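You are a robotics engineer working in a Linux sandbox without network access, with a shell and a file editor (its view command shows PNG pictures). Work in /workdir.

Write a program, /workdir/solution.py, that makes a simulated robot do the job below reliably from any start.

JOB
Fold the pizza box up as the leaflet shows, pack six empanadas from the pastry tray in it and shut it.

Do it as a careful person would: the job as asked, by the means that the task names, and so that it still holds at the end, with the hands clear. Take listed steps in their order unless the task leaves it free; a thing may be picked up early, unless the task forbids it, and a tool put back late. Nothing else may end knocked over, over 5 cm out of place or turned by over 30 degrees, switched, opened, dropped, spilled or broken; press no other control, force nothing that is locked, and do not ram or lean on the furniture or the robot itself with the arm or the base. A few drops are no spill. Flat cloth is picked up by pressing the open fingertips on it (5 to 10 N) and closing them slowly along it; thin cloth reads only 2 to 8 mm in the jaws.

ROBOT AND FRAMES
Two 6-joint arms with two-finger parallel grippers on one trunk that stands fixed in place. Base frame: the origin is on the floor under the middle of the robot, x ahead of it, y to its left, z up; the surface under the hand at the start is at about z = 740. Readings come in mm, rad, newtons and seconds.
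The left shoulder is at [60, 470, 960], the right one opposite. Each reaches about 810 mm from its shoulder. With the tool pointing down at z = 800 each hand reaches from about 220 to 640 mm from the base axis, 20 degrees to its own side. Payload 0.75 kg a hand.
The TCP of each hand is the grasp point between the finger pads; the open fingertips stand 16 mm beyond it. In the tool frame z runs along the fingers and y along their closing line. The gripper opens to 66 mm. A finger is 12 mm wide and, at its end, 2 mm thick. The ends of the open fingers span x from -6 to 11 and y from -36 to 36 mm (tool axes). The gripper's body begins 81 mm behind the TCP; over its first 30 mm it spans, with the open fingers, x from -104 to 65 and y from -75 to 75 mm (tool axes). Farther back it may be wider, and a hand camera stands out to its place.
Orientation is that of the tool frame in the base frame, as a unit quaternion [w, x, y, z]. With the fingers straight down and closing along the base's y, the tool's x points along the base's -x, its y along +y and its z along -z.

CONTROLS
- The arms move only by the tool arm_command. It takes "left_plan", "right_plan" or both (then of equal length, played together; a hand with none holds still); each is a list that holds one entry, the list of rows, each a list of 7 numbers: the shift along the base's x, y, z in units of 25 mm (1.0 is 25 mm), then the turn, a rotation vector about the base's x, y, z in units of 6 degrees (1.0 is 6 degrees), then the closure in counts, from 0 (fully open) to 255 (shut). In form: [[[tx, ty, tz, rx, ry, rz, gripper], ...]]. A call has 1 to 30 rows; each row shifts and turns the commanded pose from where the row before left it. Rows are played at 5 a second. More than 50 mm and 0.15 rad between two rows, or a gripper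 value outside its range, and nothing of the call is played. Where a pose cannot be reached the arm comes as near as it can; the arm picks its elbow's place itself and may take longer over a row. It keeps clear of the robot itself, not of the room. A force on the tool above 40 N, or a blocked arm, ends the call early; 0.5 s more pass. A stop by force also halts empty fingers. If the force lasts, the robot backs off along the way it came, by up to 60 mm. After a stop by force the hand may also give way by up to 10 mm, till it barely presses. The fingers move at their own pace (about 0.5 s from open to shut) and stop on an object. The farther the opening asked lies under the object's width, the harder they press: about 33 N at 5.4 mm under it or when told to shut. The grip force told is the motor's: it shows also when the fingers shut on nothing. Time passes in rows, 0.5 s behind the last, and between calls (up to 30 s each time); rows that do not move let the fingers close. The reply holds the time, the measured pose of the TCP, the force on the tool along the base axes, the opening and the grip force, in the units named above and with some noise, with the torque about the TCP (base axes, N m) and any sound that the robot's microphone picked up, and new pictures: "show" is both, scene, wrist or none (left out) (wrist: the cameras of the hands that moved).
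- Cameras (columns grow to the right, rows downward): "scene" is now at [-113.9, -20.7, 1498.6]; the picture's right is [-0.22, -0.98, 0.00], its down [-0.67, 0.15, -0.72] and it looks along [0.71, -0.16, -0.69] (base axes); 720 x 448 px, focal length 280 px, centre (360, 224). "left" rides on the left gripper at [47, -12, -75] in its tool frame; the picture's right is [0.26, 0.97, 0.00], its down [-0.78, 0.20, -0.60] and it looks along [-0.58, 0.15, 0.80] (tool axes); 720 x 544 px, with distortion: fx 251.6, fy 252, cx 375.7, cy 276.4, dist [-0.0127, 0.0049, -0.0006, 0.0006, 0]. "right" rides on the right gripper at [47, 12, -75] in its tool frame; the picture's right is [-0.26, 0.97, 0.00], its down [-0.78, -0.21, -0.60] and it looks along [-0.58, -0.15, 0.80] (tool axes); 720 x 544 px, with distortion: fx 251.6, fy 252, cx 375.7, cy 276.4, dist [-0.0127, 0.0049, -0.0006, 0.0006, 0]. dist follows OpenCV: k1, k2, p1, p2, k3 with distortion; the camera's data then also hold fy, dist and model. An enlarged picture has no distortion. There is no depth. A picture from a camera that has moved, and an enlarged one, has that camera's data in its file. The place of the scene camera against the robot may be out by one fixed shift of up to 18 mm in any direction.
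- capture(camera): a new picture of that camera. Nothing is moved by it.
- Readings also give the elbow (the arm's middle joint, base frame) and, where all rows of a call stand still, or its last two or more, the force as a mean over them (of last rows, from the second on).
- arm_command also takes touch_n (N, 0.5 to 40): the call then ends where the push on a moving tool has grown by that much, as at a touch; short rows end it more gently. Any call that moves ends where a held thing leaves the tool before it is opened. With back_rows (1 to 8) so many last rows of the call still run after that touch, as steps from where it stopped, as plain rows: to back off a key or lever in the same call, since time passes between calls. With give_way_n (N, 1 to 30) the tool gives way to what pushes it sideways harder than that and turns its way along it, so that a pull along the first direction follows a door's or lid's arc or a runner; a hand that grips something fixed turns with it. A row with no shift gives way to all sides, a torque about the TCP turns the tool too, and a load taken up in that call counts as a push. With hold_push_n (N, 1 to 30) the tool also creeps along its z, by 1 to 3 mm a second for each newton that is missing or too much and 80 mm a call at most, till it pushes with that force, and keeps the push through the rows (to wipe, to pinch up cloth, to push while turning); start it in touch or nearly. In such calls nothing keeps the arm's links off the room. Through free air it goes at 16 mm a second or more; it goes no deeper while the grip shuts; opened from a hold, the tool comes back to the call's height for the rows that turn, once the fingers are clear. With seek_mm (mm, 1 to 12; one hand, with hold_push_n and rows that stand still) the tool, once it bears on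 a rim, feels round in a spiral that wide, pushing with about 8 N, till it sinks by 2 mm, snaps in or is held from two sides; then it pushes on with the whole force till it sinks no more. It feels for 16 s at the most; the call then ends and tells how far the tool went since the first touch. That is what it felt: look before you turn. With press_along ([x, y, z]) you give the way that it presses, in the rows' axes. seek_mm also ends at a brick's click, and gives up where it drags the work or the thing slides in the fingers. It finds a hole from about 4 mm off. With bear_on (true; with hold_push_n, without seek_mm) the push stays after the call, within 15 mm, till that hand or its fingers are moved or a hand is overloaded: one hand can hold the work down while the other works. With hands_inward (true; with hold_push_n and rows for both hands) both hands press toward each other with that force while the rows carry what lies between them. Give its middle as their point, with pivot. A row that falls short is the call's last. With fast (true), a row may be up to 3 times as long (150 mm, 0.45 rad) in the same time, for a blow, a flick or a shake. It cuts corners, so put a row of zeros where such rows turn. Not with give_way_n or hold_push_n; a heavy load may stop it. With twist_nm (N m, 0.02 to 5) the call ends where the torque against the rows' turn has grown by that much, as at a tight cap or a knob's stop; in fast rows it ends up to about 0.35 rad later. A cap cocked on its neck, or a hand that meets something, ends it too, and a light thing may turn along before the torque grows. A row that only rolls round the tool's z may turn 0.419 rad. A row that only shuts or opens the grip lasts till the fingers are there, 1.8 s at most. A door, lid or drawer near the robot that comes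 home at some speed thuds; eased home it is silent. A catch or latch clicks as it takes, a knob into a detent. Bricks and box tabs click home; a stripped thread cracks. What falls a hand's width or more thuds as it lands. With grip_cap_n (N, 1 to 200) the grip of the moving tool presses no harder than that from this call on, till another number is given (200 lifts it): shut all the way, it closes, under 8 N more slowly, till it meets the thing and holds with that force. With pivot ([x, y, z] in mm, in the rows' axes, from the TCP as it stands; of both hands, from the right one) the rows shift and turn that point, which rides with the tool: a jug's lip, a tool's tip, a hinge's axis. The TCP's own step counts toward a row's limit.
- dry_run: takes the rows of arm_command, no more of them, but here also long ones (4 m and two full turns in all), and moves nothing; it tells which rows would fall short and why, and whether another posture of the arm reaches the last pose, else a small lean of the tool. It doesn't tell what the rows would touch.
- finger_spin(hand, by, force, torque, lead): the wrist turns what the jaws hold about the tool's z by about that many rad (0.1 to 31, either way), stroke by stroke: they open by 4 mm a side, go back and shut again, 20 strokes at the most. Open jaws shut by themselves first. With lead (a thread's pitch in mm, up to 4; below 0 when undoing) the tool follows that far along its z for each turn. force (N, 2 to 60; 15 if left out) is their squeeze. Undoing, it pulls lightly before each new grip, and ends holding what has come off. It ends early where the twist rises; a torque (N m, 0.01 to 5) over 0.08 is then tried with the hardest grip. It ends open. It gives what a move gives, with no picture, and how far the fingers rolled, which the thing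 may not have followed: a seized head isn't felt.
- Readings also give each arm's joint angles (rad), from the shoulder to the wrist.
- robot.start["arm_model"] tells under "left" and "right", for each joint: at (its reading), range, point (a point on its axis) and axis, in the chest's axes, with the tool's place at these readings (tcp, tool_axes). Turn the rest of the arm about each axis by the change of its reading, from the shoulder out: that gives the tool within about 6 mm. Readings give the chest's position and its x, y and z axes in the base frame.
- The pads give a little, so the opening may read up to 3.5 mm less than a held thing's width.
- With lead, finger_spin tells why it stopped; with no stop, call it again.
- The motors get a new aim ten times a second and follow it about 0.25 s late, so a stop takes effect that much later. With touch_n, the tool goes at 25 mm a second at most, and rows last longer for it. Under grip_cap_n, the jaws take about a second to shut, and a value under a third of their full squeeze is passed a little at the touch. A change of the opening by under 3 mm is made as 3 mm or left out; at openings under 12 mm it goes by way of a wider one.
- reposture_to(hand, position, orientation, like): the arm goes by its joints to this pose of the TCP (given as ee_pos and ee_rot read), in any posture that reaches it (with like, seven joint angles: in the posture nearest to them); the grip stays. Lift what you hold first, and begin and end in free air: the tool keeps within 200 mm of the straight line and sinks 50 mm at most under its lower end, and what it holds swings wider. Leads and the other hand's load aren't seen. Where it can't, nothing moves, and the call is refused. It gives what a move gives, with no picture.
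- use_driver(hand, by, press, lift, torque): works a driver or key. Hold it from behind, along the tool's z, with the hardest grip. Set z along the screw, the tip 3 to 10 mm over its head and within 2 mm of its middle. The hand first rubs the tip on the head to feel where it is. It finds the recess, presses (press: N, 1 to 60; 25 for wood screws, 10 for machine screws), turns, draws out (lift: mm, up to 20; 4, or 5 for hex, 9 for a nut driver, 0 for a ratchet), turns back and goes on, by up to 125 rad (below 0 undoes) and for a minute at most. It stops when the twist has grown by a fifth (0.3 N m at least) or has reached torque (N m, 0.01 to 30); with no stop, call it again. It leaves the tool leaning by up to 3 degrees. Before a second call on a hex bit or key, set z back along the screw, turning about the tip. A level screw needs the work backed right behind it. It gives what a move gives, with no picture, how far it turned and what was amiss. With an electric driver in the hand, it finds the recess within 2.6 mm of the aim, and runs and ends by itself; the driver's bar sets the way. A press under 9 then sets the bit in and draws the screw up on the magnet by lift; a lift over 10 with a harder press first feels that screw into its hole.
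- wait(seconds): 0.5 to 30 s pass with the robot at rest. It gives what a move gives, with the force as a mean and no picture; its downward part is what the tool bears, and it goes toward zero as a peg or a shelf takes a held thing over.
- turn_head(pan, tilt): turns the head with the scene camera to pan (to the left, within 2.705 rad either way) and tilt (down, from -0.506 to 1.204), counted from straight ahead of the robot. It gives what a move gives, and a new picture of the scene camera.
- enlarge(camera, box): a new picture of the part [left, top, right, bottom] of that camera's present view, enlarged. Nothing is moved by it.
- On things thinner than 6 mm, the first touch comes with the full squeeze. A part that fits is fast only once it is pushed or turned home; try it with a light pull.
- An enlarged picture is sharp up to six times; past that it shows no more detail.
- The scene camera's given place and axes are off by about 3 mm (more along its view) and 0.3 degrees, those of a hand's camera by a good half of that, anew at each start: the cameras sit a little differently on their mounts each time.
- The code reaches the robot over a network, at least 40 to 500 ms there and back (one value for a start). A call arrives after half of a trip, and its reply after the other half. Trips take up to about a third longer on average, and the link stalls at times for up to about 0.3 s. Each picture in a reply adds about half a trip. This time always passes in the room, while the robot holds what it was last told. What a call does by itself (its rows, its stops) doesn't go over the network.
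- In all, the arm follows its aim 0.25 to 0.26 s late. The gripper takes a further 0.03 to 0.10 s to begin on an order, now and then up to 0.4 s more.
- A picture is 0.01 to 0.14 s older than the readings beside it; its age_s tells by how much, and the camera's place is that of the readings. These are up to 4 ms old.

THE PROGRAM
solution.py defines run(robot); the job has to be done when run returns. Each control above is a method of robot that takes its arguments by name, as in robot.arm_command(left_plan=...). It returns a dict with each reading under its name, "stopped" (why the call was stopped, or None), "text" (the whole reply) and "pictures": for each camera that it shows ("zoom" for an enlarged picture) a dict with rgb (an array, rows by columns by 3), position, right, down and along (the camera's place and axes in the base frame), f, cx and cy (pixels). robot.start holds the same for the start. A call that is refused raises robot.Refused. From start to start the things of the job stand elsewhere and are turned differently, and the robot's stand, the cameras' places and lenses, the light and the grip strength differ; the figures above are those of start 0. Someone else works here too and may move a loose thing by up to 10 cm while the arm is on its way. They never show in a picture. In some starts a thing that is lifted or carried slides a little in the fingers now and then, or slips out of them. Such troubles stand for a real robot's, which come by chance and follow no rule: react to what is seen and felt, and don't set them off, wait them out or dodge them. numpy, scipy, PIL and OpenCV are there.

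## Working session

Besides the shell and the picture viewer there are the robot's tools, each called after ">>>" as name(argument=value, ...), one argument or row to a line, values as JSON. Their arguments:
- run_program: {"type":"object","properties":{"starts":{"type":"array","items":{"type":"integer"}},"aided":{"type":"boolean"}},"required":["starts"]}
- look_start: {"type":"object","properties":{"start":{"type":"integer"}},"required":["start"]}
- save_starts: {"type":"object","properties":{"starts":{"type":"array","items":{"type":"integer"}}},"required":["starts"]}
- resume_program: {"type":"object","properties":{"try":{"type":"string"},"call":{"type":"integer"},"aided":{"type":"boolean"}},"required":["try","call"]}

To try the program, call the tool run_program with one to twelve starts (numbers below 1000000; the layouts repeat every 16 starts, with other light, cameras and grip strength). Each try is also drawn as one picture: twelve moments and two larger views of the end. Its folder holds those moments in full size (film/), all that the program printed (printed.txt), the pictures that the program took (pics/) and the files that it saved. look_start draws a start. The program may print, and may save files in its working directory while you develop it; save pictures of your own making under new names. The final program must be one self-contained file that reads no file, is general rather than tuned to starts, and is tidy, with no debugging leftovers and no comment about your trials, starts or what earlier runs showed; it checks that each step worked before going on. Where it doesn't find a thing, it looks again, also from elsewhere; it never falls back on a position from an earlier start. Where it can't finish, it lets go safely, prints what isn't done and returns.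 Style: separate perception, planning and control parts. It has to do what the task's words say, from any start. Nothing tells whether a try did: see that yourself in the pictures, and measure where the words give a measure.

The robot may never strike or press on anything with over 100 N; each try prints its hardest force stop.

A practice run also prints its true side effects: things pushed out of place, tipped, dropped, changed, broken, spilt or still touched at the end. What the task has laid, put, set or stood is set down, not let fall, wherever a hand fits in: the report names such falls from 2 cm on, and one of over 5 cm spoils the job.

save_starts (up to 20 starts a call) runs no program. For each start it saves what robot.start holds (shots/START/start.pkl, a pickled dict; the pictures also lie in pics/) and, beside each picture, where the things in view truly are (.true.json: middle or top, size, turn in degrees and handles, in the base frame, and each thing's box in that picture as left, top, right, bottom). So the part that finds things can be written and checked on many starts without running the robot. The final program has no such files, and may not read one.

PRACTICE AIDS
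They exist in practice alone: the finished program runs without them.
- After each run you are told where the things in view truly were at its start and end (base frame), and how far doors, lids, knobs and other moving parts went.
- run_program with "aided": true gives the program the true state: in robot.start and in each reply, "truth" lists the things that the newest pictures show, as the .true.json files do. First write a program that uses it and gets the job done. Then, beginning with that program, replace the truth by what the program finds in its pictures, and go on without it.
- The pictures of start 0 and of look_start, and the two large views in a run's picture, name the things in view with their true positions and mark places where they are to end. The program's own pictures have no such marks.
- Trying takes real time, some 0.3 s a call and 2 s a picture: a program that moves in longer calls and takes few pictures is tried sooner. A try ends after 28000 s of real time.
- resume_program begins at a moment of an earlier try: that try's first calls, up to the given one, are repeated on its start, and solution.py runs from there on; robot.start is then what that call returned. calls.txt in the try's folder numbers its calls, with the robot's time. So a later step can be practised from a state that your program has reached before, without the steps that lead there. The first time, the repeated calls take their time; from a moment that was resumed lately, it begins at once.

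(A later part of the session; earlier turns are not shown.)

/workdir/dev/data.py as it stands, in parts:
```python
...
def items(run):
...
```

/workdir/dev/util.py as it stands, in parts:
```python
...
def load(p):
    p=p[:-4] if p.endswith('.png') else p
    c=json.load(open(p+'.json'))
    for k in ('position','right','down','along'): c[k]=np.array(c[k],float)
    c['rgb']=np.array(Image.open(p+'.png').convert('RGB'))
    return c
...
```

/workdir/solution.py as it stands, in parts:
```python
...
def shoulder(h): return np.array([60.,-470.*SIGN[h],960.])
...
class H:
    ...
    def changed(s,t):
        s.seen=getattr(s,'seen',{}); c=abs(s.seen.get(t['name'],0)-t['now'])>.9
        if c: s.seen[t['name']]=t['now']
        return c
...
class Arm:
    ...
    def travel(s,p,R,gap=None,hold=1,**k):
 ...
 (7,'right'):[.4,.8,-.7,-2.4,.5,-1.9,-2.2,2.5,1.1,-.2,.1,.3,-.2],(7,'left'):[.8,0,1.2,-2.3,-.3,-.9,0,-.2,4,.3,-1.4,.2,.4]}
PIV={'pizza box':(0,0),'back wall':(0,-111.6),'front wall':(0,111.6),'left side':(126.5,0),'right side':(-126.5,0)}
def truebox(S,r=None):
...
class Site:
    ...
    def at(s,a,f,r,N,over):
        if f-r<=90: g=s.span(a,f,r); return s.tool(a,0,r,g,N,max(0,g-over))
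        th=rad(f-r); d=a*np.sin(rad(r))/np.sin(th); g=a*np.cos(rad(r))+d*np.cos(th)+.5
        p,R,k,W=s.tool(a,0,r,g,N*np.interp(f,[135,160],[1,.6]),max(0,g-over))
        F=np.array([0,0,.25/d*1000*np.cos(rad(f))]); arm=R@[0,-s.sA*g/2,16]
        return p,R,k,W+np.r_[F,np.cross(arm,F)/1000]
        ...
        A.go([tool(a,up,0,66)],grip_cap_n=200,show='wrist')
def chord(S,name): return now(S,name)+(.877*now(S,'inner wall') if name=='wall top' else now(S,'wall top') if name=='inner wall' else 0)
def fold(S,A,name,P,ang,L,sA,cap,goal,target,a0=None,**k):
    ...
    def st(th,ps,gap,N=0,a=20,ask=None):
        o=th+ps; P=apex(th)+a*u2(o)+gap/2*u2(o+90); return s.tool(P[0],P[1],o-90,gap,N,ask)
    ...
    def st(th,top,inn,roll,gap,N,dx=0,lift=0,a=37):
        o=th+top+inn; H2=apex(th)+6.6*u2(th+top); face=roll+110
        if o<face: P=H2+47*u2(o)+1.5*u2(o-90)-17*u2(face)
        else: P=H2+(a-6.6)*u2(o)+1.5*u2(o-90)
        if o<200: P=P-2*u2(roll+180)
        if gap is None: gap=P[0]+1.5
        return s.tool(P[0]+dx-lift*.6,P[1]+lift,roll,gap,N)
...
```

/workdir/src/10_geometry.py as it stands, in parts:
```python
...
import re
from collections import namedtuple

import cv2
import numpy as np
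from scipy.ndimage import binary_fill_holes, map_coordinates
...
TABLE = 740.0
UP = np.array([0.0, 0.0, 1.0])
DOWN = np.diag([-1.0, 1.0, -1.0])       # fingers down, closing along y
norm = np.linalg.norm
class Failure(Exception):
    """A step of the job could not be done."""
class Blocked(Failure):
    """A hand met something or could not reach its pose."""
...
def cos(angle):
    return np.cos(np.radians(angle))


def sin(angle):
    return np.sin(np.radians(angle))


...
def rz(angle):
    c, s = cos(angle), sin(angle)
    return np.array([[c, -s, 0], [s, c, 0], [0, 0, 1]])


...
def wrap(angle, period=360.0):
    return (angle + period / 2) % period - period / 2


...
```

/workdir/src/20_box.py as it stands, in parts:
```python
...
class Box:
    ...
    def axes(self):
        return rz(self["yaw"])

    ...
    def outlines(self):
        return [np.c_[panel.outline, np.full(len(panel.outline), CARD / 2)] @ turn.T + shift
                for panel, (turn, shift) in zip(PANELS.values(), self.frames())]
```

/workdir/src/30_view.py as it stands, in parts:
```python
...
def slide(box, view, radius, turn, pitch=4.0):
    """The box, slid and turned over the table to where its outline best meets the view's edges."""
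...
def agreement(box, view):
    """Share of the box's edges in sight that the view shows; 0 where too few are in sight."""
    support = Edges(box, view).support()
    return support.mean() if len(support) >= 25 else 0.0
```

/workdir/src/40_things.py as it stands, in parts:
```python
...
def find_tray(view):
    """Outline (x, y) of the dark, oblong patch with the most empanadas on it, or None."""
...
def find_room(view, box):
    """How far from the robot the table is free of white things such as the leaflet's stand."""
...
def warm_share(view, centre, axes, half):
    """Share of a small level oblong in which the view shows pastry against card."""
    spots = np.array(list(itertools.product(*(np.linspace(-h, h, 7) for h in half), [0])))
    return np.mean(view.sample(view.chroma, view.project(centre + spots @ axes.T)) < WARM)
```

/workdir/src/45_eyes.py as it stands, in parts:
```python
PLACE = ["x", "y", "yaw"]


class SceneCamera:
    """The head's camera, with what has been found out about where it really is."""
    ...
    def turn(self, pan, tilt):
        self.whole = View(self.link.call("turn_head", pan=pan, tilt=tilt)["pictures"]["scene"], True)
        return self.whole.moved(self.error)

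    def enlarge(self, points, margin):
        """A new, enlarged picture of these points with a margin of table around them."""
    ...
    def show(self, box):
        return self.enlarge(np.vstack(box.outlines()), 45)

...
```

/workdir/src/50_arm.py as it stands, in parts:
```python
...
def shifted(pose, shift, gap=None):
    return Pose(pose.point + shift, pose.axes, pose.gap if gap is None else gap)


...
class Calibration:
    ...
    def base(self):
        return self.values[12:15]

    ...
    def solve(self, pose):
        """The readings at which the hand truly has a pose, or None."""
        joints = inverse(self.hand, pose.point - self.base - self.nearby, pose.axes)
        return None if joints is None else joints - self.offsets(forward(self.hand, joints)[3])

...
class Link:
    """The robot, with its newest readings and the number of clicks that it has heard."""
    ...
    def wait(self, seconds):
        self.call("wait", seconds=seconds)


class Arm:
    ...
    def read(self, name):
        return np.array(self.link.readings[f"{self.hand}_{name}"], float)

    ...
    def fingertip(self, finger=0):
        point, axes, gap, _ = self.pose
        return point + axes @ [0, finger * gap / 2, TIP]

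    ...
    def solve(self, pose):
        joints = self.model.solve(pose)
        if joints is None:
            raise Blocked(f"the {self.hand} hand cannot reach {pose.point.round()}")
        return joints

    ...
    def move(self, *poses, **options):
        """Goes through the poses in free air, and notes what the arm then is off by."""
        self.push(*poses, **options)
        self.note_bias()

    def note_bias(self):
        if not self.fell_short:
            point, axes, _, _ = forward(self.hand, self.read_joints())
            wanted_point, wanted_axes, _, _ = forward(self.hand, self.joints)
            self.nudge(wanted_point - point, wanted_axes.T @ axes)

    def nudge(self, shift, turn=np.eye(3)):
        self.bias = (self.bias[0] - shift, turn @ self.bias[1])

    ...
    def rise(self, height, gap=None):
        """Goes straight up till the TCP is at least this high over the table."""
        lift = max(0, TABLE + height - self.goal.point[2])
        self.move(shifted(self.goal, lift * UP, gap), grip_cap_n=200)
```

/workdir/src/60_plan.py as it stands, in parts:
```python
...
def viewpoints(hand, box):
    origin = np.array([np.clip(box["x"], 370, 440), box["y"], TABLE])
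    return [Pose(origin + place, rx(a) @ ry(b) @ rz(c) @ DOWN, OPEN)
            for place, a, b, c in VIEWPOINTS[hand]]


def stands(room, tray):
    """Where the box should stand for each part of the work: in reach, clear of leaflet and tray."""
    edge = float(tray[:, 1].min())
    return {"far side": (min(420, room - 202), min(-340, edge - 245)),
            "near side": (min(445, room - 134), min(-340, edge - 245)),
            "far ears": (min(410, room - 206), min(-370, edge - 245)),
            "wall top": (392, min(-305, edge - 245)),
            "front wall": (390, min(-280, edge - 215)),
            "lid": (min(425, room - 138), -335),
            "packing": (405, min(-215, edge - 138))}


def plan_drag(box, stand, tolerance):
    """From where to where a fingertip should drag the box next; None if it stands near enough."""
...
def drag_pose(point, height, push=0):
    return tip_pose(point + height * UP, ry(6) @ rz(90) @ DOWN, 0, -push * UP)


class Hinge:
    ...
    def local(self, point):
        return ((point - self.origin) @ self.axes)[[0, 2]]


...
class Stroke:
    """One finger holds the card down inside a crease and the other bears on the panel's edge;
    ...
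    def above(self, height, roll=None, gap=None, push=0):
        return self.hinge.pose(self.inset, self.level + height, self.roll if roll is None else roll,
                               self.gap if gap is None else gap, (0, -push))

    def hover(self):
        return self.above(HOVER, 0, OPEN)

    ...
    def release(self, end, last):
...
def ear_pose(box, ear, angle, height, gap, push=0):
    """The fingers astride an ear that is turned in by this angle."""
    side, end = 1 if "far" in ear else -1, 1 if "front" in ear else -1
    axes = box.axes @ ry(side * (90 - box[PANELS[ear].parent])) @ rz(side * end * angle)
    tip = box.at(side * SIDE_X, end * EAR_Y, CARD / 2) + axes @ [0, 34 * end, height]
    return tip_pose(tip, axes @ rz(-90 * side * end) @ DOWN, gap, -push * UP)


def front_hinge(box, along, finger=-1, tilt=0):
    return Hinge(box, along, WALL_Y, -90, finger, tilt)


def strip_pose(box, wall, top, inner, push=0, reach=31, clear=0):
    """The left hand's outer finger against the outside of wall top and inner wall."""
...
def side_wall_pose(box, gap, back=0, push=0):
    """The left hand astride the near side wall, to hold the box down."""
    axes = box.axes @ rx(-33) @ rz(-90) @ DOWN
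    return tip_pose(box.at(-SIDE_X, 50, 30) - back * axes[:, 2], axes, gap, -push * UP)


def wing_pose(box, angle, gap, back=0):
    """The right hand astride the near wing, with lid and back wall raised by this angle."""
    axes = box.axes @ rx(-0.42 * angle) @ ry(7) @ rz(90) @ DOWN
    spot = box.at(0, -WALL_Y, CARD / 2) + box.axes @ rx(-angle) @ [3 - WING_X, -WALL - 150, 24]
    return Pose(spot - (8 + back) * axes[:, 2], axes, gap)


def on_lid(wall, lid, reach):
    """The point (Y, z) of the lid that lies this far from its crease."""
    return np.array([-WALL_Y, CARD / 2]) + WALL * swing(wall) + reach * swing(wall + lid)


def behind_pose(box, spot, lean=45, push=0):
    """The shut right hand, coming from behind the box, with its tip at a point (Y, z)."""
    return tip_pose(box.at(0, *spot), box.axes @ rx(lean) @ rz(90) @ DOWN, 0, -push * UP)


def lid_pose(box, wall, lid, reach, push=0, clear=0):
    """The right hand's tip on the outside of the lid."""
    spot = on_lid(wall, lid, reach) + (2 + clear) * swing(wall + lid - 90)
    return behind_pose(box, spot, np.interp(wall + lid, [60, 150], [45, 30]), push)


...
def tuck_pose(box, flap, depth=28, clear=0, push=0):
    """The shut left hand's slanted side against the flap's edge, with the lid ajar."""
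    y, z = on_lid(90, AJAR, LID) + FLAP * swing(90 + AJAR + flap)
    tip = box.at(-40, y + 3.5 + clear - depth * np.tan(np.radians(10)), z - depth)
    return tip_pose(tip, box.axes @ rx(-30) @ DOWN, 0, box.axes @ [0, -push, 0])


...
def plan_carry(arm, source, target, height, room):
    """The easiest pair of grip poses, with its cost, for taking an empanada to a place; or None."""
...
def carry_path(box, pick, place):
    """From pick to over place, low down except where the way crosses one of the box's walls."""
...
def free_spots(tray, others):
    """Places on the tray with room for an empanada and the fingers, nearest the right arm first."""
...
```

```bash
cd /workdir; cat > src/70_job.py <<'E'
# =============================================================================
# Job
# =============================================================================

EARS = ("near front ear", "near back ear", "far back ear", "far front ear")
LOCKED = dict.fromkeys(("far side", "near side", "far front ear", "near front ear",
                        "front wall", "wall top", "inner wall"), 90.0)


def about(angle, reach, step=3.0):
    return angle + np.arange(-reach, reach + 0.1, step)


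def drift(before, after):
    """How far the front or the lid of the box has moved between two sightings."""
    return max(norm(after.at(0, y, 0) - before.at(0, y, 0)) for y in (110, -290))


class Job:
    """The steps of the work. Each looks, acts, and looks again to see whether it is done."""

    def __init__(self, robot):
        self.link = Link(robot)
        self.left, self.right = Arm(self.link, "left"), Arm(self.link, "right")
        self.camera = SceneCamera(self.link)
        self.box = self.tray = self.room = None

    def steps(self):
        return [("finding the box, the tray and the leaflet", self.survey),
                ("folding the side walls up", self.fold_sides),
                ("turning the ears in", self.fold_ears),
                ("folding the front wall up and over", self.fold_front),
                ("locking the tabs", self.lock_tabs),
                ("folding the wings and the flap", self.fold_lid),
                ("raising the back wall", self.raise_back),
                ("packing six empanadas", self.pack),
                ("shutting the lid", self.shut)]

    # ---- looking ------------------------------------------------------------

    def look(self, arm=None, *folds):
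        """Brings the box model up to date; the hand's camera, if used, also corrects its arm."""
        for attempt in range(3):
            if attempt:
                self.park()
                arm = None
            scene = self.camera.enlarge(np.vstack(self.box.outlines()), 45 + 60 * attempt)
            wrist = arm.view() if arm else None
            doubt = max(1.0, 6 / (len(arm.model.samples) + 1)) if arm else 1.0
            box, seen = track(self.box, scene, wrist, doubt, folds)
            if agreement(box, scene) > 0.45:
                if arm and agreement(box, seen) > 0.5 and norm(seen.position - wrist.position) < 8 * doubt:
                    arm.calibrate(wrist, seen)
                moved, self.box = drift(self.box, box), box
                return moved
        raise Failure("the box cannot be made out")

    def calibrate(self, arm):
        for pose in viewpoints(arm.hand, self.box) * 2:
            if len(arm.model.samples) >= len(VIEWPOINTS[arm.hand]):
                return
            if arm.model.solve(pose) is not None:
                arm.travel(pose, hold=2)
                self.look(arm)
        if len(arm.model.samples) < 4:
            raise Failure(f"the {arm.hand} hand's camera does not make out the box")

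    def look_at_tray(self):
        for attempt in range(3):
            if attempt:
                self.park()
            tray = find_tray(self.camera.enlarge(TRAY_SIDE, 100 * attempt))
            if tray is not None:
                self.tray = tray
                return
        raise Failure("the tray with the empanadas cannot be made out")

    def survey(self):
        self.park()
        for pan, tilt in ((-0.2, 0.85), (-0.45, 0.95), (0.05, 0.75)):
            view = self.camera.turn(pan, tilt)
            self.box = self.camera.calibrate(slide(Box(420.0, -300.0, 0.0), view, 300, 180))
            if agreement(self.box, self.camera.show(self.box)) > 0.6:
                break
            self.camera.error[:] = 0
        else:
            raise Failure("the flat box cannot be made out")
        self.calibrate(self.right)
        shift = np.r_[-self.right.model.base[:2], 0]
        self.right.model.shift(shift)
        self.camera.error[:3] += shift
        self.park()
        self.look()
        self.room = find_room(self.camera.enlarge(FAR_SIDE_OF_TABLE, 0), self.box)
        self.look_at_tray()

    # ---- moving about -------------------------------------------------------

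    def park(self, *arms):
        for arm in arms or (self.left, self.right):
            if norm(arm.goal.point - PARKED[arm.hand].point) > 40:
                arm.rise(130)
                arm.travel(PARKED[arm.hand])

    def let_go(self):
        for arm in (self.right, self.left):
            with suppress(Failure, self.link.robot.Refused):
                if arm.goal.point[2] < TABLE + 130:
                    arm.attempt(shifted(arm.goal, 0, min(OPEN, arm.gap + 14)), hold=3)
                    arm.rise(130)

    def insist(self, attempt, tries, trouble):
        """Repeats an attempt till it tells that its aim is reached; backs off where it is blocked."""
        for count in range(tries):
            try:
                if attempt(count):
                    return
            except Blocked:
                self.let_go()
                self.look()
        raise Failure(trouble)

    def place(self, stand, tolerance=11):
        """Drags the box with a fingertip till it stands square at its place for some of the work."""
        stand, arm = stands(self.room, self.tray)[stand], self.right

        def drag(count):
            way = plan_drag(self.box, stand, tolerance + max(0, 2 * (count - 5)))
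            if way is None:
                return True
            start, finish = way
            arm.travel(drag_pose(start, 80))
            if self.look() < 10:
                arm.move(drag_pose(start, 11))
                arm.push(drag_pose(start, -2), drag_pose(start, 0, 6), step=5, hold=0)
                arm.push(drag_pose(finish, 0, 6), drag_pose(finish, 0), drag_pose(finish, 80),
                         step=10)
                x, y, _ = self.box.origin + 0.7 * (finish - start)
                self.box = self.box.changed({"x": x, "y": y})
                self.look()
            return False

        self.insist(drag, 14, "the box cannot be dragged into place")

    # ---- folding ------------------------------------------------------------

    def land(self, stroke):
        """Sets the inner fingertip on the card, feeling for its level and mending any miss."""
        arm, hinge = self.right, stroke.hinge
        arm.travel(stroke.above(HOVER))
        arm.move(stroke.above(14))
        for _ in range(3):
            arm.push(stroke.above(4), stroke.above(-3), step=4)
            x, z = hinge.local(arm.fingertip(hinge.finger))
            stroke.level = z if z > stroke.level - 2.5 else z - 1
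            if abs(x - stroke.inset) < 2:
                return
            arm.nudge(0.8 * (stroke.inset - x) * hinge.axes[:, 0])
            arm.push(stroke.above(14), hold=0)

    def stroke(self, crease, aim, squeeze):
        arm, stroke = self.right, Stroke(self.box, crease, aim)
        self.land(stroke)
        going = arm.attempt(stroke.above(0, push=stroke.PUSH), stroke.grip(), hold=4,
                            grip_cap_n=squeeze)
        x, _ = stroke.hinge.local(arm.fingertip(crease.finger))
        if going and x < stroke.inset - 2.5:
            stroke.inset = x
            going = arm.attempt(stroke.grip(), hold=2)
        poses, end, roll = stroke.fold()
        if going and arm.attempt(*poses):
            self.link.wait(crease.hold if end >= aim - 1 else 1.5)
            arm.attempt(*stroke.release(end, roll), hold=0)
        arm.move(stroke.hover(), hold=2, grip_cap_n=200)
        return end >= aim - 1

    def fold(self, crease, stand):
        """Strokes a panel up till it rests at its goal."""
        aim, squeeze, before, complete = crease.aim, 12, None, False

        def attempt(_):
            nonlocal aim, squeeze, before, complete
            self.right.travel(Stroke(self.box, crease, aim).hover(), hold=2)
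            self.look(self.right, {crease.panel: np.arange(-3, 126, 3.0)})
            angle = self.box[crease.panel]
            if angle >= crease.goal:
                return True
            if plan_drag(self.box, stands(self.room, self.tray)[stand], 32):
                self.place(stand)
                return False
            if complete and angle > crease.goal - 10:
                aim = min(aim + 6, 168)
            elif before is not None:
                squeeze = min(squeeze + 4, 20) if angle < before + 8 else 12
            before, complete = angle, self.stroke(crease, aim, squeeze)
            return False

        self.place(stand)
        self.insist(attempt, 16, f"the {crease.panel} does not stay folded")

    def fold_sides(self):
        self.fold(FAR_SIDE, "far side")
        self.fold(NEAR_SIDE, "near side")

    def turn_ear(self, ear, count):
        arm, side = self.right, PANELS[ear].parent
        self.place("far ears" if "far" in ear else "near side", 16)
        arm.travel(ear_pose(self.box, ear, self.box[ear], HOVER, 26), hold=2)
        self.look(arm, {side: about(self.box[side], 12)}, {ear: np.arange(-30, 121, 3.0)})
        box, angle, aim = self.box, self.box[ear], min(152 + 4 * count, 164)
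        if angle >= 72:
            return True
        arm.move(ear_pose(box, ear, angle, 60, 26))
        arm.move(ear_pose(box, ear, angle, 22, 26))
        arm.push(ear_pose(box, ear, angle, 22, 0), hold=3, grip_cap_n=15)
        arm.push(*(ear_pose(box, ear, a, 22, 0, 4) for a in np.linspace(angle, aim, 16)), turn=8)
        self.link.wait(5)
        arm.push(*(ear_pose(box, ear, a, 22, 0) for a in np.linspace(aim, 0.6 * aim, 6)),
                 ear_pose(box, ear, 0.6 * aim, 22, 22), turn=8, grip_cap_n=200)
        arm.move(ear_pose(box, ear, 0.6 * aim, HOVER, 22), hold=2)
        self.look(arm, {ear: np.arange(-30, 121, 3.0)}, {side: about(box[side], 12)})
        return self.box[ear] >= 72

    def fold_ears(self):
        for ear in EARS:
            self.insist(partial(self.turn_ear, ear), 4, f"the {ear} does not stay in")

    def raise_front(self):
        """The right hand holds the base down while the left rolls the front wall up and over."""
        left, right = self.left, self.right
        right.travel(front_hinge(self.box, 75, tilt=8).pose(150, 80, 10, 0))
        wall, top = self.box["front wall"], self.box["wall top"]
        left.travel(front_hinge(self.box, -75, 1, -15).pose(-110, 130, -25, OPEN, outer=True))
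        left.move(strip_pose(self.box, wall, top, 0, reach=80, clear=8), hold=2)
        if self.look(left) > 12:
            raise Blocked("the box has moved")
        box = self.box
        holder = front_hinge(box, 75, tilt=8)
        right.move(holder.pose(150, 16, 10, 0))
        right.push(holder.pose(150, 3, 10, 0), holder.pose(150, 3, 10, 0, (0, -16)), step=5)
        for reach, clear in ((80, 8), (50, 5), (33, 4)):
            left.move(strip_pose(box, wall, top, 0, reach=reach, clear=clear))
        for angles, push in (((0, top + 6), 0), ((6, 50), 2), ((15, 60), 5), ((28, 62), 5),
                             ((42, 62), 5), ((58, 62), 5), ((72, 62), 5)):
            if angles[0] > wall - 5:
                left.move(strip_pose(box, *angles, 0, push), step=8)
        for way in ((84, 62, 0, 5, 32), (92, 64, 0, 6, 34), (92, 78, 0, 7, 36), (91, 90, 0, 8, 37),
                    (91, 92, 15, 13, 37)):
            left.push(strip_pose(box, *way), step=8)
        right.push(holder.pose(150, 3, 10, 0), holder.pose(150, 90, 10, 0), hold=0)

    def push_inner_wall(self):
        """The right hand takes over from the left, and squeezes the inner wall to the front wall."""
        left, right = self.left, self.right
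        hinge = front_hinge(self.box, 75, tilt=8)
        right.move(hinge.pose(41, 85, 0, 56))
        right.move(hinge.pose(41, 56, 0, 56))
        right.push(*(hinge.pose(x, z, 0, gap, (0, -push)) for x, z, gap, push in (
            (41, 42, 56, 4), (40, 36, 54, 10), (38, 30, 50, 12), (35, 24, 45, 10), (33, 22, 36, 7))),
            step=6)
        left.move(shifted(left.goal, [0, 0, 60]), shifted(left.goal, [0, 120, 110]))
        for x, z, gap, push in ((30, 15, 32, 9), (26, 11, 28, 11), (23, 9, 25, 11)):
            right.push(hinge.pose(x, z, 0, gap, (0, -push), gap - 3), step=6, hold=2)
        right.push(hinge.pose(22, 9, 0, 23, (0, -10), 0), hold=4)
        for roll in (-8, -16, -8, 0) * 3:
            gap = right.gap
            right.push(hinge.pose(gap * cos(roll) - 1.5, 8 - gap * sin(roll), roll, gap, (0, -6), 0),
                       hold=4)
            if roll == 0 and right.gap < 16:
                break
        right.push(shifted(right.goal, 0, 30), hold=2)
        right.rise(95)

    def fold_front(self):
        def attempt(_):
            self.place("front wall")
            self.raise_front()
            self.push_inner_wall()
            self.box = self.box.changed(LOCKED)
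            self.look(None, {"front wall": np.arange(30, 100, 3.0)})
            return self.box["front wall"] > 80

        self.look_at_tray()
        self.fold(WALL_TOP, "wall top")
        self.place("front wall")
        self.park(self.right)
        self.calibrate(self.left)
        self.link.clicks = 0
        self.insist(attempt, 3, "the front wall does not stay up")
        self.park(self.left)

    def lock_tabs(self):
        """Pinches the inner wall upright over its slots and presses it down till both tabs click."""
        arm = self.right

        def attempt(count):
            along = (0, 60, -60)[count % 3]
            arm.travel(front_hinge(self.box, along).pose(20, HOVER, 0, 30), hold=2)
            self.look(arm)
            hinge = front_hinge(self.box, along)
            for height in (HOVER, 18, 6):
                arm.move(hinge.pose(20, height, 0, 30))
            arm.push(hinge.pose(11, 6, 0, 12, (0, -2), 0), hold=6)
            arm.push(shifted(arm.goal, 0, 30), hold=2)
            arm.rise(HOVER + TIP)
            self.look(arm)
            hinge = front_hinge(self.box, along)
            arm.move(hinge.pose(4, 70, 0, 0), hold=2)
            arm.move(hinge.pose(4, 60, 0, 0))
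            for push in (8, 16, 23, 30):
                if self.link.clicks < 2:
                    arm.push(hinge.pose(4, 53, 0, 0, (0, -push)), hold=4)
            arm.push(hinge.pose(4, 53, 0, 0), hinge.pose(4, 90, 0, 0))
            return self.link.clicks >= 2

        self.insist(attempt, 5, "the tabs do not click home")
        self.box = self.box.changed(LOCKED)
        self.look()

    def fold_lid(self):
        for crease in (FAR_WING, NEAR_WING, LID_FLAP):
            self.fold(crease, "lid")

    def raise_back(self):
        """The left hand holds the box while the right lifts the lid by a wing to crease the back."""
        left, right = self.left, self.right

        def attempt(count):
            self.place("packing")
            right.travel(wing_pose(self.box, 0, 26, 80))
            left.travel(side_wall_pose(self.box, 36, 90), hold=2)
            if self.look(left) > 12:
                return False
            box, start, top = self.box, max(0.0, self.box["back wall"]), 72 + 6 * count
            for back in (45, 0, 0):
                left.move(side_wall_pose(box, 36, back))
            left.push(side_wall_pose(box, 0), hold=5, grip_cap_n=25)
            left.push(side_wall_pose(box, 0, push=10))
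            right.move(wing_pose(box, start, 26, 80), wing_pose(box, start, 26, 35))
            right.move(wing_pose(box, start, 26))
            right.push(wing_pose(box, start, 0), hold=5, grip_cap_n=8)
            right.push(*(wing_pose(box, angle, 0) for angle in np.linspace(start, top, 14)), step=12)
            self.link.wait(8)
            right.push(*(wing_pose(box, angle, 0) for angle in np.linspace(top, 26, 8)))
            right.push(wing_pose(box, 26, 26), hold=2, grip_cap_n=200)
            right.move(wing_pose(box, 26, 26, 70))
            left.push(side_wall_pose(box, 0), side_wall_pose(box, 30), hold=3, grip_cap_n=200)
            left.move(side_wall_pose(box, 30, 70))
            self.park(left)
            right.travel(WAITING)
            self.box = box.changed({"back wall": 18.0})
            self.look(None, {"back wall": np.arange(-2, 50, 1.0)}, {"lid": about(0, 3, 1)})
            return self.box["back wall"] + self.box["lid"] >= 12

        self.look_at_tray()
        self.insist(attempt, 4, "the back wall does not stay raised")

    # ---- packing ------------------------------------------------------------

    def carry(self, arm, empanada, target, height):
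        """Takes an empanada to a place, after a closer look at it. Tells whether it got there."""
        _, pick, place = plan_carry(arm, empanada, target, height, self.room)
        arm.travel(shifted(pick, 70 * UP), hold=2)
        found = [e for e in find_empanadas(arm.view(), empanada.centre, 120)
                 if norm(e.centre - empanada.centre) < 35]
        plan = found and plan_carry(arm, found[0]._replace(floor=empanada.floor), target, height,
                                    self.room)
        if not plan:
            return False
        _, pick, place = plan
        arm.travel(shifted(pick, 70 * UP))
        for lift in (38, 8, 0):
            arm.move(shifted(pick, lift * UP))
        if not self.grip(arm, pick) or not arm.attempt(*carry_path(self.box, pick, place)):
            arm.push(shifted(arm.goal, 0, 56), hold=2, grip_cap_n=200)
            arm.rise(95)
            return False
        arm.note_bias()
        for lift in (25, 8):
            arm.move(shifted(place, lift * UP, 0))
        arm.push(shifted(place, 0.5 * UP, 0))
        arm.push(shifted(place, 0.5 * UP, 56), hold=2, grip_cap_n=200)
        arm.move(shifted(place, 85 * UP, 56))
        return True

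    def grip(self, arm, pick):
        """Shuts the fingers too gently to dent pastry. Tells whether they hold an empanada."""
        arm.push(shifted(pick, 0, 0), hold=8, grip_cap_n=4)
        lift = 0
        for _ in range(6):
            gap = arm.gap
            arm.push(shifted(pick, lift * UP, 0))
            if abs(arm.gap - gap) < 0.5:
                if arm.gap < 51 or lift > 3:
                    break
                lift += 2
        return 25 < arm.gap < 54

    def pack_one(self, _):
        left, right = self.left, self.right
        self.park(left)
        right.travel(WAITING)
        self.look()
        box, view = self.box, self.camera.enlarge(np.vstack([TRAY_SIDE, self.box.outlines()[0]]), 0)
        free = [slot for slot in SLOTS
                if warm_share(view, box.at(*slot, 22), box.axes, (25, 10)) < 0.4]
        if not free:
            return True
        tray = find_tray(view)
        self.tray = self.tray if tray is None else tray
        loose = self.find_loose(view)
        target = Empanada(box.at(*free[0], 0)[:2], box["yaw"], TABLE + CARD)
        for empanada in loose:
            if plan_carry(right, empanada, target, 60, self.room):
                self.carry(right, empanada, target, 60)
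                return False
        for empanada, spot in itertools.product(loose, free_spots(self.tray, loose)[::3]):
            if plan_carry(left, empanada, spot, 42, self.room) and \
                    plan_carry(right, spot, target, 60, self.room):
                self.carry(left, empanada, spot, 42)
                return False
        raise Failure("no empanada is in reach")

    def find_loose(self, view):
        """The empanadas outside the box, nearest the right arm first."""
        middle = self.tray.mean(axis=0)
        for attempt in range(2):
            if attempt:
                self.left.travel(Pose(np.r_[np.maximum(middle, [300, 0]), TABLE + 190],
                                      rz(-90) @ DOWN, OPEN), hold=2)
                view = self.left.view()
                self.park(self.left)
            found = [e for e in find_empanadas(view, middle, 350)
                     if (abs(self.box.local(np.r_[e.centre, TABLE])[:2]) > [SIDE_X, WALL_Y]).any()]
            on_tray = [e for e in found if cv2.pointPolygonTest(self.tray, tuple(e.centre), True) > -25]
            beside = [e._replace(floor=TABLE) for e in found if e.centre[1] < self.tray[:, 1].max()]
            if on_tray or beside:
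                return sorted(on_tray or beside, key=lambda e: norm(e.centre - shoulder("right")[:2]))
        raise Failure("no more empanadas can be found")

    def pack(self):
        self.insist(self.pack_one, 26, "not all six empanadas are in the box")

    # ---- shutting -----------------------------------------------------------

    def bring_lid_over(self):
        """The right hand's tip gets behind the lid and swings it over till it is ajar."""
        arm, box = self.right, self.box
        wall, lid = box["back wall"], box["lid"]
        if wall + lid < 45:
            end = on_lid(wall, lid, LID)
            arm.travel(behind_pose(box, end + [-60, 108]))
            arm.move(behind_pose(box, end + [-42, 8]))
            arm.move(behind_pose(box, [end[0] + 15, max(end[1] - 47, 12)]))
            corners = [(wall - 10, lid), (30, 8), (60, 12), (90, 12), (90, 40), (90, AJAR)]
        else:
            arm.travel(shifted(lid_pose(box, wall, lid, 188, clear=40), 50 * UP))
            arm.move(lid_pose(box, wall, lid, 188, clear=40), lid_pose(box, wall, lid, 188, clear=8))
            corners = [(wall, lid), (90, min(lid, AJAR)), (90, AJAR)]
        angles = np.vstack([np.linspace(a, b, 5)[1:] for a, b in zip(corners, corners[1:])])
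        arm.push(*(lid_pose(box, *pair, 188) for pair in angles), step=15)
        arm.move(*(lid_pose(box, 90, AJAR, reach) for reach in (160, 130, 110)), step=10)
        self.box = box.changed({"back wall": 90.0, "lid": float(AJAR)})

    def tuck_and_press(self):
        """The left hand guides the flap inside the front wall while the right presses the lid home."""
        left, right = self.left, self.right
        left.travel(tuck_pose(self.box, self.box["flap"], -20, 45), hold=2)
        self.look(left, {"lid": about(AJAR, 8, 1)}, {"flap": about(self.box["flap"], 21)})
        box, flap = self.box, self.box["flap"]
        for clear in (25, 8, 2):
            left.move(tuck_pose(box, flap, clear=clear))
        for angle in (70, 80, 90, 100, 106):
            if angle > flap:
                left.push(tuck_pose(box, angle, push=min(5, (angle - 50) / 6)), step=4)
        for lid, push in ((72, 3), (76, 5), (80, 6), (83, 6)):
            right.push(lid_pose(box, 90, lid, 110, push), step=4)
        left.move(shifted(left.goal, box.axes @ [0, 12, 4]), shifted(left.goal, box.axes @ [0, 70, 70]))
        right.push(lid_pose(box, 90, 90, 110, 5), lid_pose(box, 90, 90, 110, 9), step=5, hold=3)
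        right.push(lid_pose(box, 90, 90, 110), lid_pose(box, 90, 80, 110), lid_pose(box, 90, 40, 110))

    def look_at_lid(self):
        self.park()
        self.link.wait(5)
        self.box = self.box.changed({"back wall": 90.0, "lid": 90.0})
        self.look(None, {"back wall": np.arange(14, 95, 4.0), "lid": np.arange(-4, 97, 2.0)})
        return self.box["back wall"] > 83 and self.box["back wall"] + self.box["lid"] > 175

    def shut(self):
        def attempt(_):
            with suppress(Blocked):
                self.bring_lid_over()
                self.tuck_and_press()
            self.let_go()
            return self.look_at_lid()

        self.insist(attempt, 4, "the lid does not stay shut")


def run(robot):
    job = Job(robot)
    steps = job.steps()
    for index, (_, step) in enumerate(steps):
        try:
            step()
        except (Failure, robot.Refused) as trouble:
            job.let_go()
            print(f"Stopped, as {trouble}. Not done:", "; ".join(name for name, _ in steps[index:]))
            return
    print("The box is folded, holds six empanadas and is shut.")
E
python3 - <<'E'
p='/workdir/src/10_geometry.py'; s=open(p).read()
s=s.replace('from collections import namedtuple\n','from collections import namedtuple\nfrom contextlib import suppress\nfrom functools import partial\n'); open(p,'w').write(s)
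p='/workdir/src/45_eyes.py'; s=open(p).read()
s=s.replace('PLACE = ["x", "y", "yaw"]\n','''PLACE = ["x", "y", "yaw"]
TRAY_SIDE = np.array([[x, y, TABLE] for x in (230, 680) for y in (-170, 400)])
FAR_SIDE_OF_TABLE = np.array([[x, y, TABLE] for x in (450, 900) for y in (-620, 60)])
'''); open(p,'w').write(s)
E
cat > dev/wrap.py <<'E'


# ---------------- dev wrapper ----------------
import pickle, sys, types, builtins, traceback, time as _time, os
_m=types.ModuleType('sol'); _m.__dict__.update(globals()); sys.modules['sol']=_m
for _c in list(globals().values()):
    if isinstance(_c,type) and _c.__module__==Job.__module__ and _c is not Job: _c.__module__='sol'
_out=open('out.txt','w')
def print(*a,**k): builtins.print(*a,**k,file=_out,flush=True)
np.set_printoptions(precision=1,suppress=True,linewidth=200)
_NAME={'left':'far','right':'near'}
def _name(n):
    n=n.replace('pizza box ','').replace('lid wing','wing').replace('lid flap','flap')
    return ' '.join(_NAME.get(w,w) for w in n.split())
_PIV={'pizza box':(0,0),'back wall':(0,-111.6),'front wall':(0,111.6),'far side':(126.5,0),'near side':(-126.5,0)}
def _truepose(T):
    a=[];b=[]
    for t in T:
        n=_name(t['name'])
        if n in _PIV: a.append(_PIV[n]); b.append(t.get('pivot',t['centre'])[:2])
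    if len(a)<3: return None
    a=np.array(a,float);b=np.array(b,float);a0,b0=a.mean(0),b.mean(0);H=(a-a0).T@(b-b0); y=np.degrees(np.arctan2(H[0,1]-H[1,0],H[0,0]+H[1,1]))
    return np.r_[b0-rz(y)[:2,:2]@a0,y]
_ab=lambda n:''.join(w[0] for w in n.split())
class D: T={}; log=[]; n=0; job=None; pics=[]; E=[]; last=[]
_call=Link.call
def call(self,name,**k):
    r=_call(self,name,**k); D.n+=1
    T=r.get('truth',[]); D.T.update({_name(t['name']):t['now'] for t in T if 'now' in t}); p=_truepose(T)
    if p is not None: D.T['pose']=p
    if name=='enlarge' or r['pictures']: D.last=T
    D.log.append((name,k,{a:b for a,b in r.items() if a!='pictures'},{a:{x:y for x,y in b.items() if x!='rgb'} for a,b in r['pictures'].items()}))
    if r.get('stopped'):
        s=r['stopped']; f=sys._getframe(); st=[]
        while f: st.append(f); f=f.f_back
        where=[f"{f.f_code.co_name}:{f.f_lineno}" for f in st if 'Job' in f.f_code.co_qualname][:1]
        print(f'   stop#{D.n}','held' if 'held thing' in s else s.split('(')[1][:62],*where)
    for l in r['text'].split('\n'):
        if 'out of reach' in l or 'heard' in l: print(f'   !!#{D.n}',l.replace('out of reach, approached as far as the arm can','OOR')[:130])
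    return r
Link.call=call
_track=track
def track(box,scene,wrist,doubt,folds):
    t=_time.time(); b,seen=_track(box,scene,wrist,doubt,folds); names=list({n:0 for a in folds for n in a})
    e=(np.array([b[k] for k in PLACE])-D.T['pose']) if 'pose' in D.T else ''
    s=' '.join(f"{_ab(n)}={b[n]:.0f}/{D.T.get(n,np.nan):.0f}" for n in names)
    w=f"w{agreement(b,seen):.2f} {seen.position-wrist.position}" if wrist else ''
    print(f"  look#{D.n} {b['x']:.0f},{b['y']:.0f},{b['yaw']:.0f} e{e} s{agreement(b,scene):.2f}",w,s)
    D.pics.append((D.n,dict(box.state),dict(b.state),D.job.camera.error.copy(),wrist and (wrist.position,wrist.axes),dict(D.T)))
    return b,seen
def _wrapm(name,after=None):
    f=getattr(Job,name)
    def g(self,*a,**k):
        r=f(self,*a,**k); after(self,a,r); return r
    setattr(Job,name,g)
def _all(job):
    if 'truth' not in job.link.robot.start: return ''
    r=job.link.call('capture',camera='scene'); return ' '.join(f"{_ab(n)}={v:.0f}" for n,v in sorted(D.T.items()) if n!='pose' and abs(v)>.9)+f" {D.T.get('pose')}"
_insist=Job.insist
def insist(self,attempt,tries,trouble):
    def a(c):
        try: return attempt(c)
        except Blocked as e: print('  BLOCKED',e,[f'{f.name}:{f.lineno}' for f in traceback.extract_tb(e.__traceback__)][1:4]); raise
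    return _insist(self,a,tries,trouble)
Job.insist=insist
_wrapm('stroke',lambda s,a,r:print(f'  stroke {a[0].panel} aim {a[1]} sq {a[2]} full {r}'))
_wrapm('look_at_tray',lambda s,a,r:print('  tray',s.tray.mean(0),s.tray[:,1].min().round(),'room',s.room))
_wrapm('calibrate',lambda s,a,r:print('  cal',a[0].hand,len(a[0].model.samples),np.degrees(a[0].model.values[:12]),a[0].model.values[12:]))
_wrapm('raise_front',lambda s,a,r:print('  raised',_all(s)))
_wrapm('push_inner_wall',lambda s,a,r:print('  pushed',_all(s)))
_wrapm('bring_lid_over',lambda s,a,r:print('  over',_all(s)))
_wrapm('tuck_and_press',lambda s,a,r:print('  tucked',_all(s)))
_wrapm('grip',lambda s,a,r:print('  grip',a[0].hand,a[0].gap,r,'lean',np.degrees(np.arcsin(a[1].axes[:2,2]))))
def _emps(job):
    if 'truth' not in job.link.robot.start: return ''
    T=job.link.call('capture',camera='scene')['truth']; p=D.T['pose']; b=Box(*p)
    return [(*b.local(np.array(t['centre'])).round().astype(int).tolist(),int(wrap(t['yaw']-p[2],180)),t['tilt']) for t in T if t['name']=='empanada' and b.local(np.array(t['centre']))[1]<125],[t['centre'][:2] for t in T if 'tray' in t['name']]
_wrapm('carry',lambda s,a,r:print('  carry',a[0].hand,a[1].centre,r,_emps(s)))
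_find=find_empanadas
def find_empanadas(view,centre,half):
    E=_find(view,centre,half); T=[t for t in D.last if t['name']=='empanada']
    if half==120:
        e=[e for e in E if norm(e.centre-centre)<35]
        if e and T: t=min(T,key=lambda t:norm(t['centre'][:2]-e[0].centre)); print('  hover err',e[0].centre-t['centre'][:2],round(wrap(e[0].yaw-t['yaw'],180)),'scene err',centre-t['centre'][:2])
        else: print('  hover',len(e))
    return E
def _save(job,i):
    rob=job.link.robot; rd=job.link.readings; job.link.robot=job.link.readings=None
    pickle.dump((job.__dict__,D.T),open(f'ck{i}.pkl','wb')); job.link.robot=rob; job.link.readings=rd
def run(robot):
    job=Job(robot); first=0; D.job=job
    if RESUME:
        job.__dict__,D.T=pickle.load(open(RESUME,'rb')); job.link.robot=robot; job.link.readings=robot.start; first=int(RESUME[-5])+1
    steps=job.steps(); t0=_time.time()
    try:
        for i,(name,step) in list(enumerate(steps))[first:LAST+1]:
            print('==',name); step(); job.link.wait(.5); _save(job,i); n=D.n
            print(f'CK{i} call {n} t {job.link.readings["time_s"]:.0f} real {_time.time()-t0:.0f}',_all(job))
        print('DONE',_emps(job))
    except (Failure,robot.Refused) as e:
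        print('FAILED',repr(e),[f'{f.name}:{f.lineno}' for f in traceback.extract_tb(e.__traceback__)][1:],_all(job)); job.let_go()
    except Exception: print(traceback.format_exc())
    pickle.dump(D.log,open('log.pkl','wb')); pickle.dump(D.pics,open('looks.pkl','wb'))
E
cat > dev/build.sh <<'E'
#!/bin/bash
# build.sh final | build.sh dev [last] [resume]
cd /workdir; cat src/[0-9]*.py > /tmp/sol.py
if [ "$1" = final ]; then cp /tmp/sol.py solution.py; else
( cat /tmp/sol.py; cat dev/wrap.py; echo "LAST=${2:-8}; RESUME='$3'"; [ -n "$4" ] && cat $4 ) > solution.py; fi
python3 -m py_compile solution.py
E
for f in src/[1-6]*.py; do python3 - "$f" <<'E'
import sys; p=sys.argv[1]; s=open(p).read().rstrip('\n')+'\n\n\n'; open(p,'w').write(s)
E
done; bash dev/build.sh dev 2; python3 -m pyflakes /tmp/sol.py 2>&1 | head; wc -l /tmp/sol.py
```

```text
python3.13: No module named pyflakes
1678 /tmp/sol.py
```

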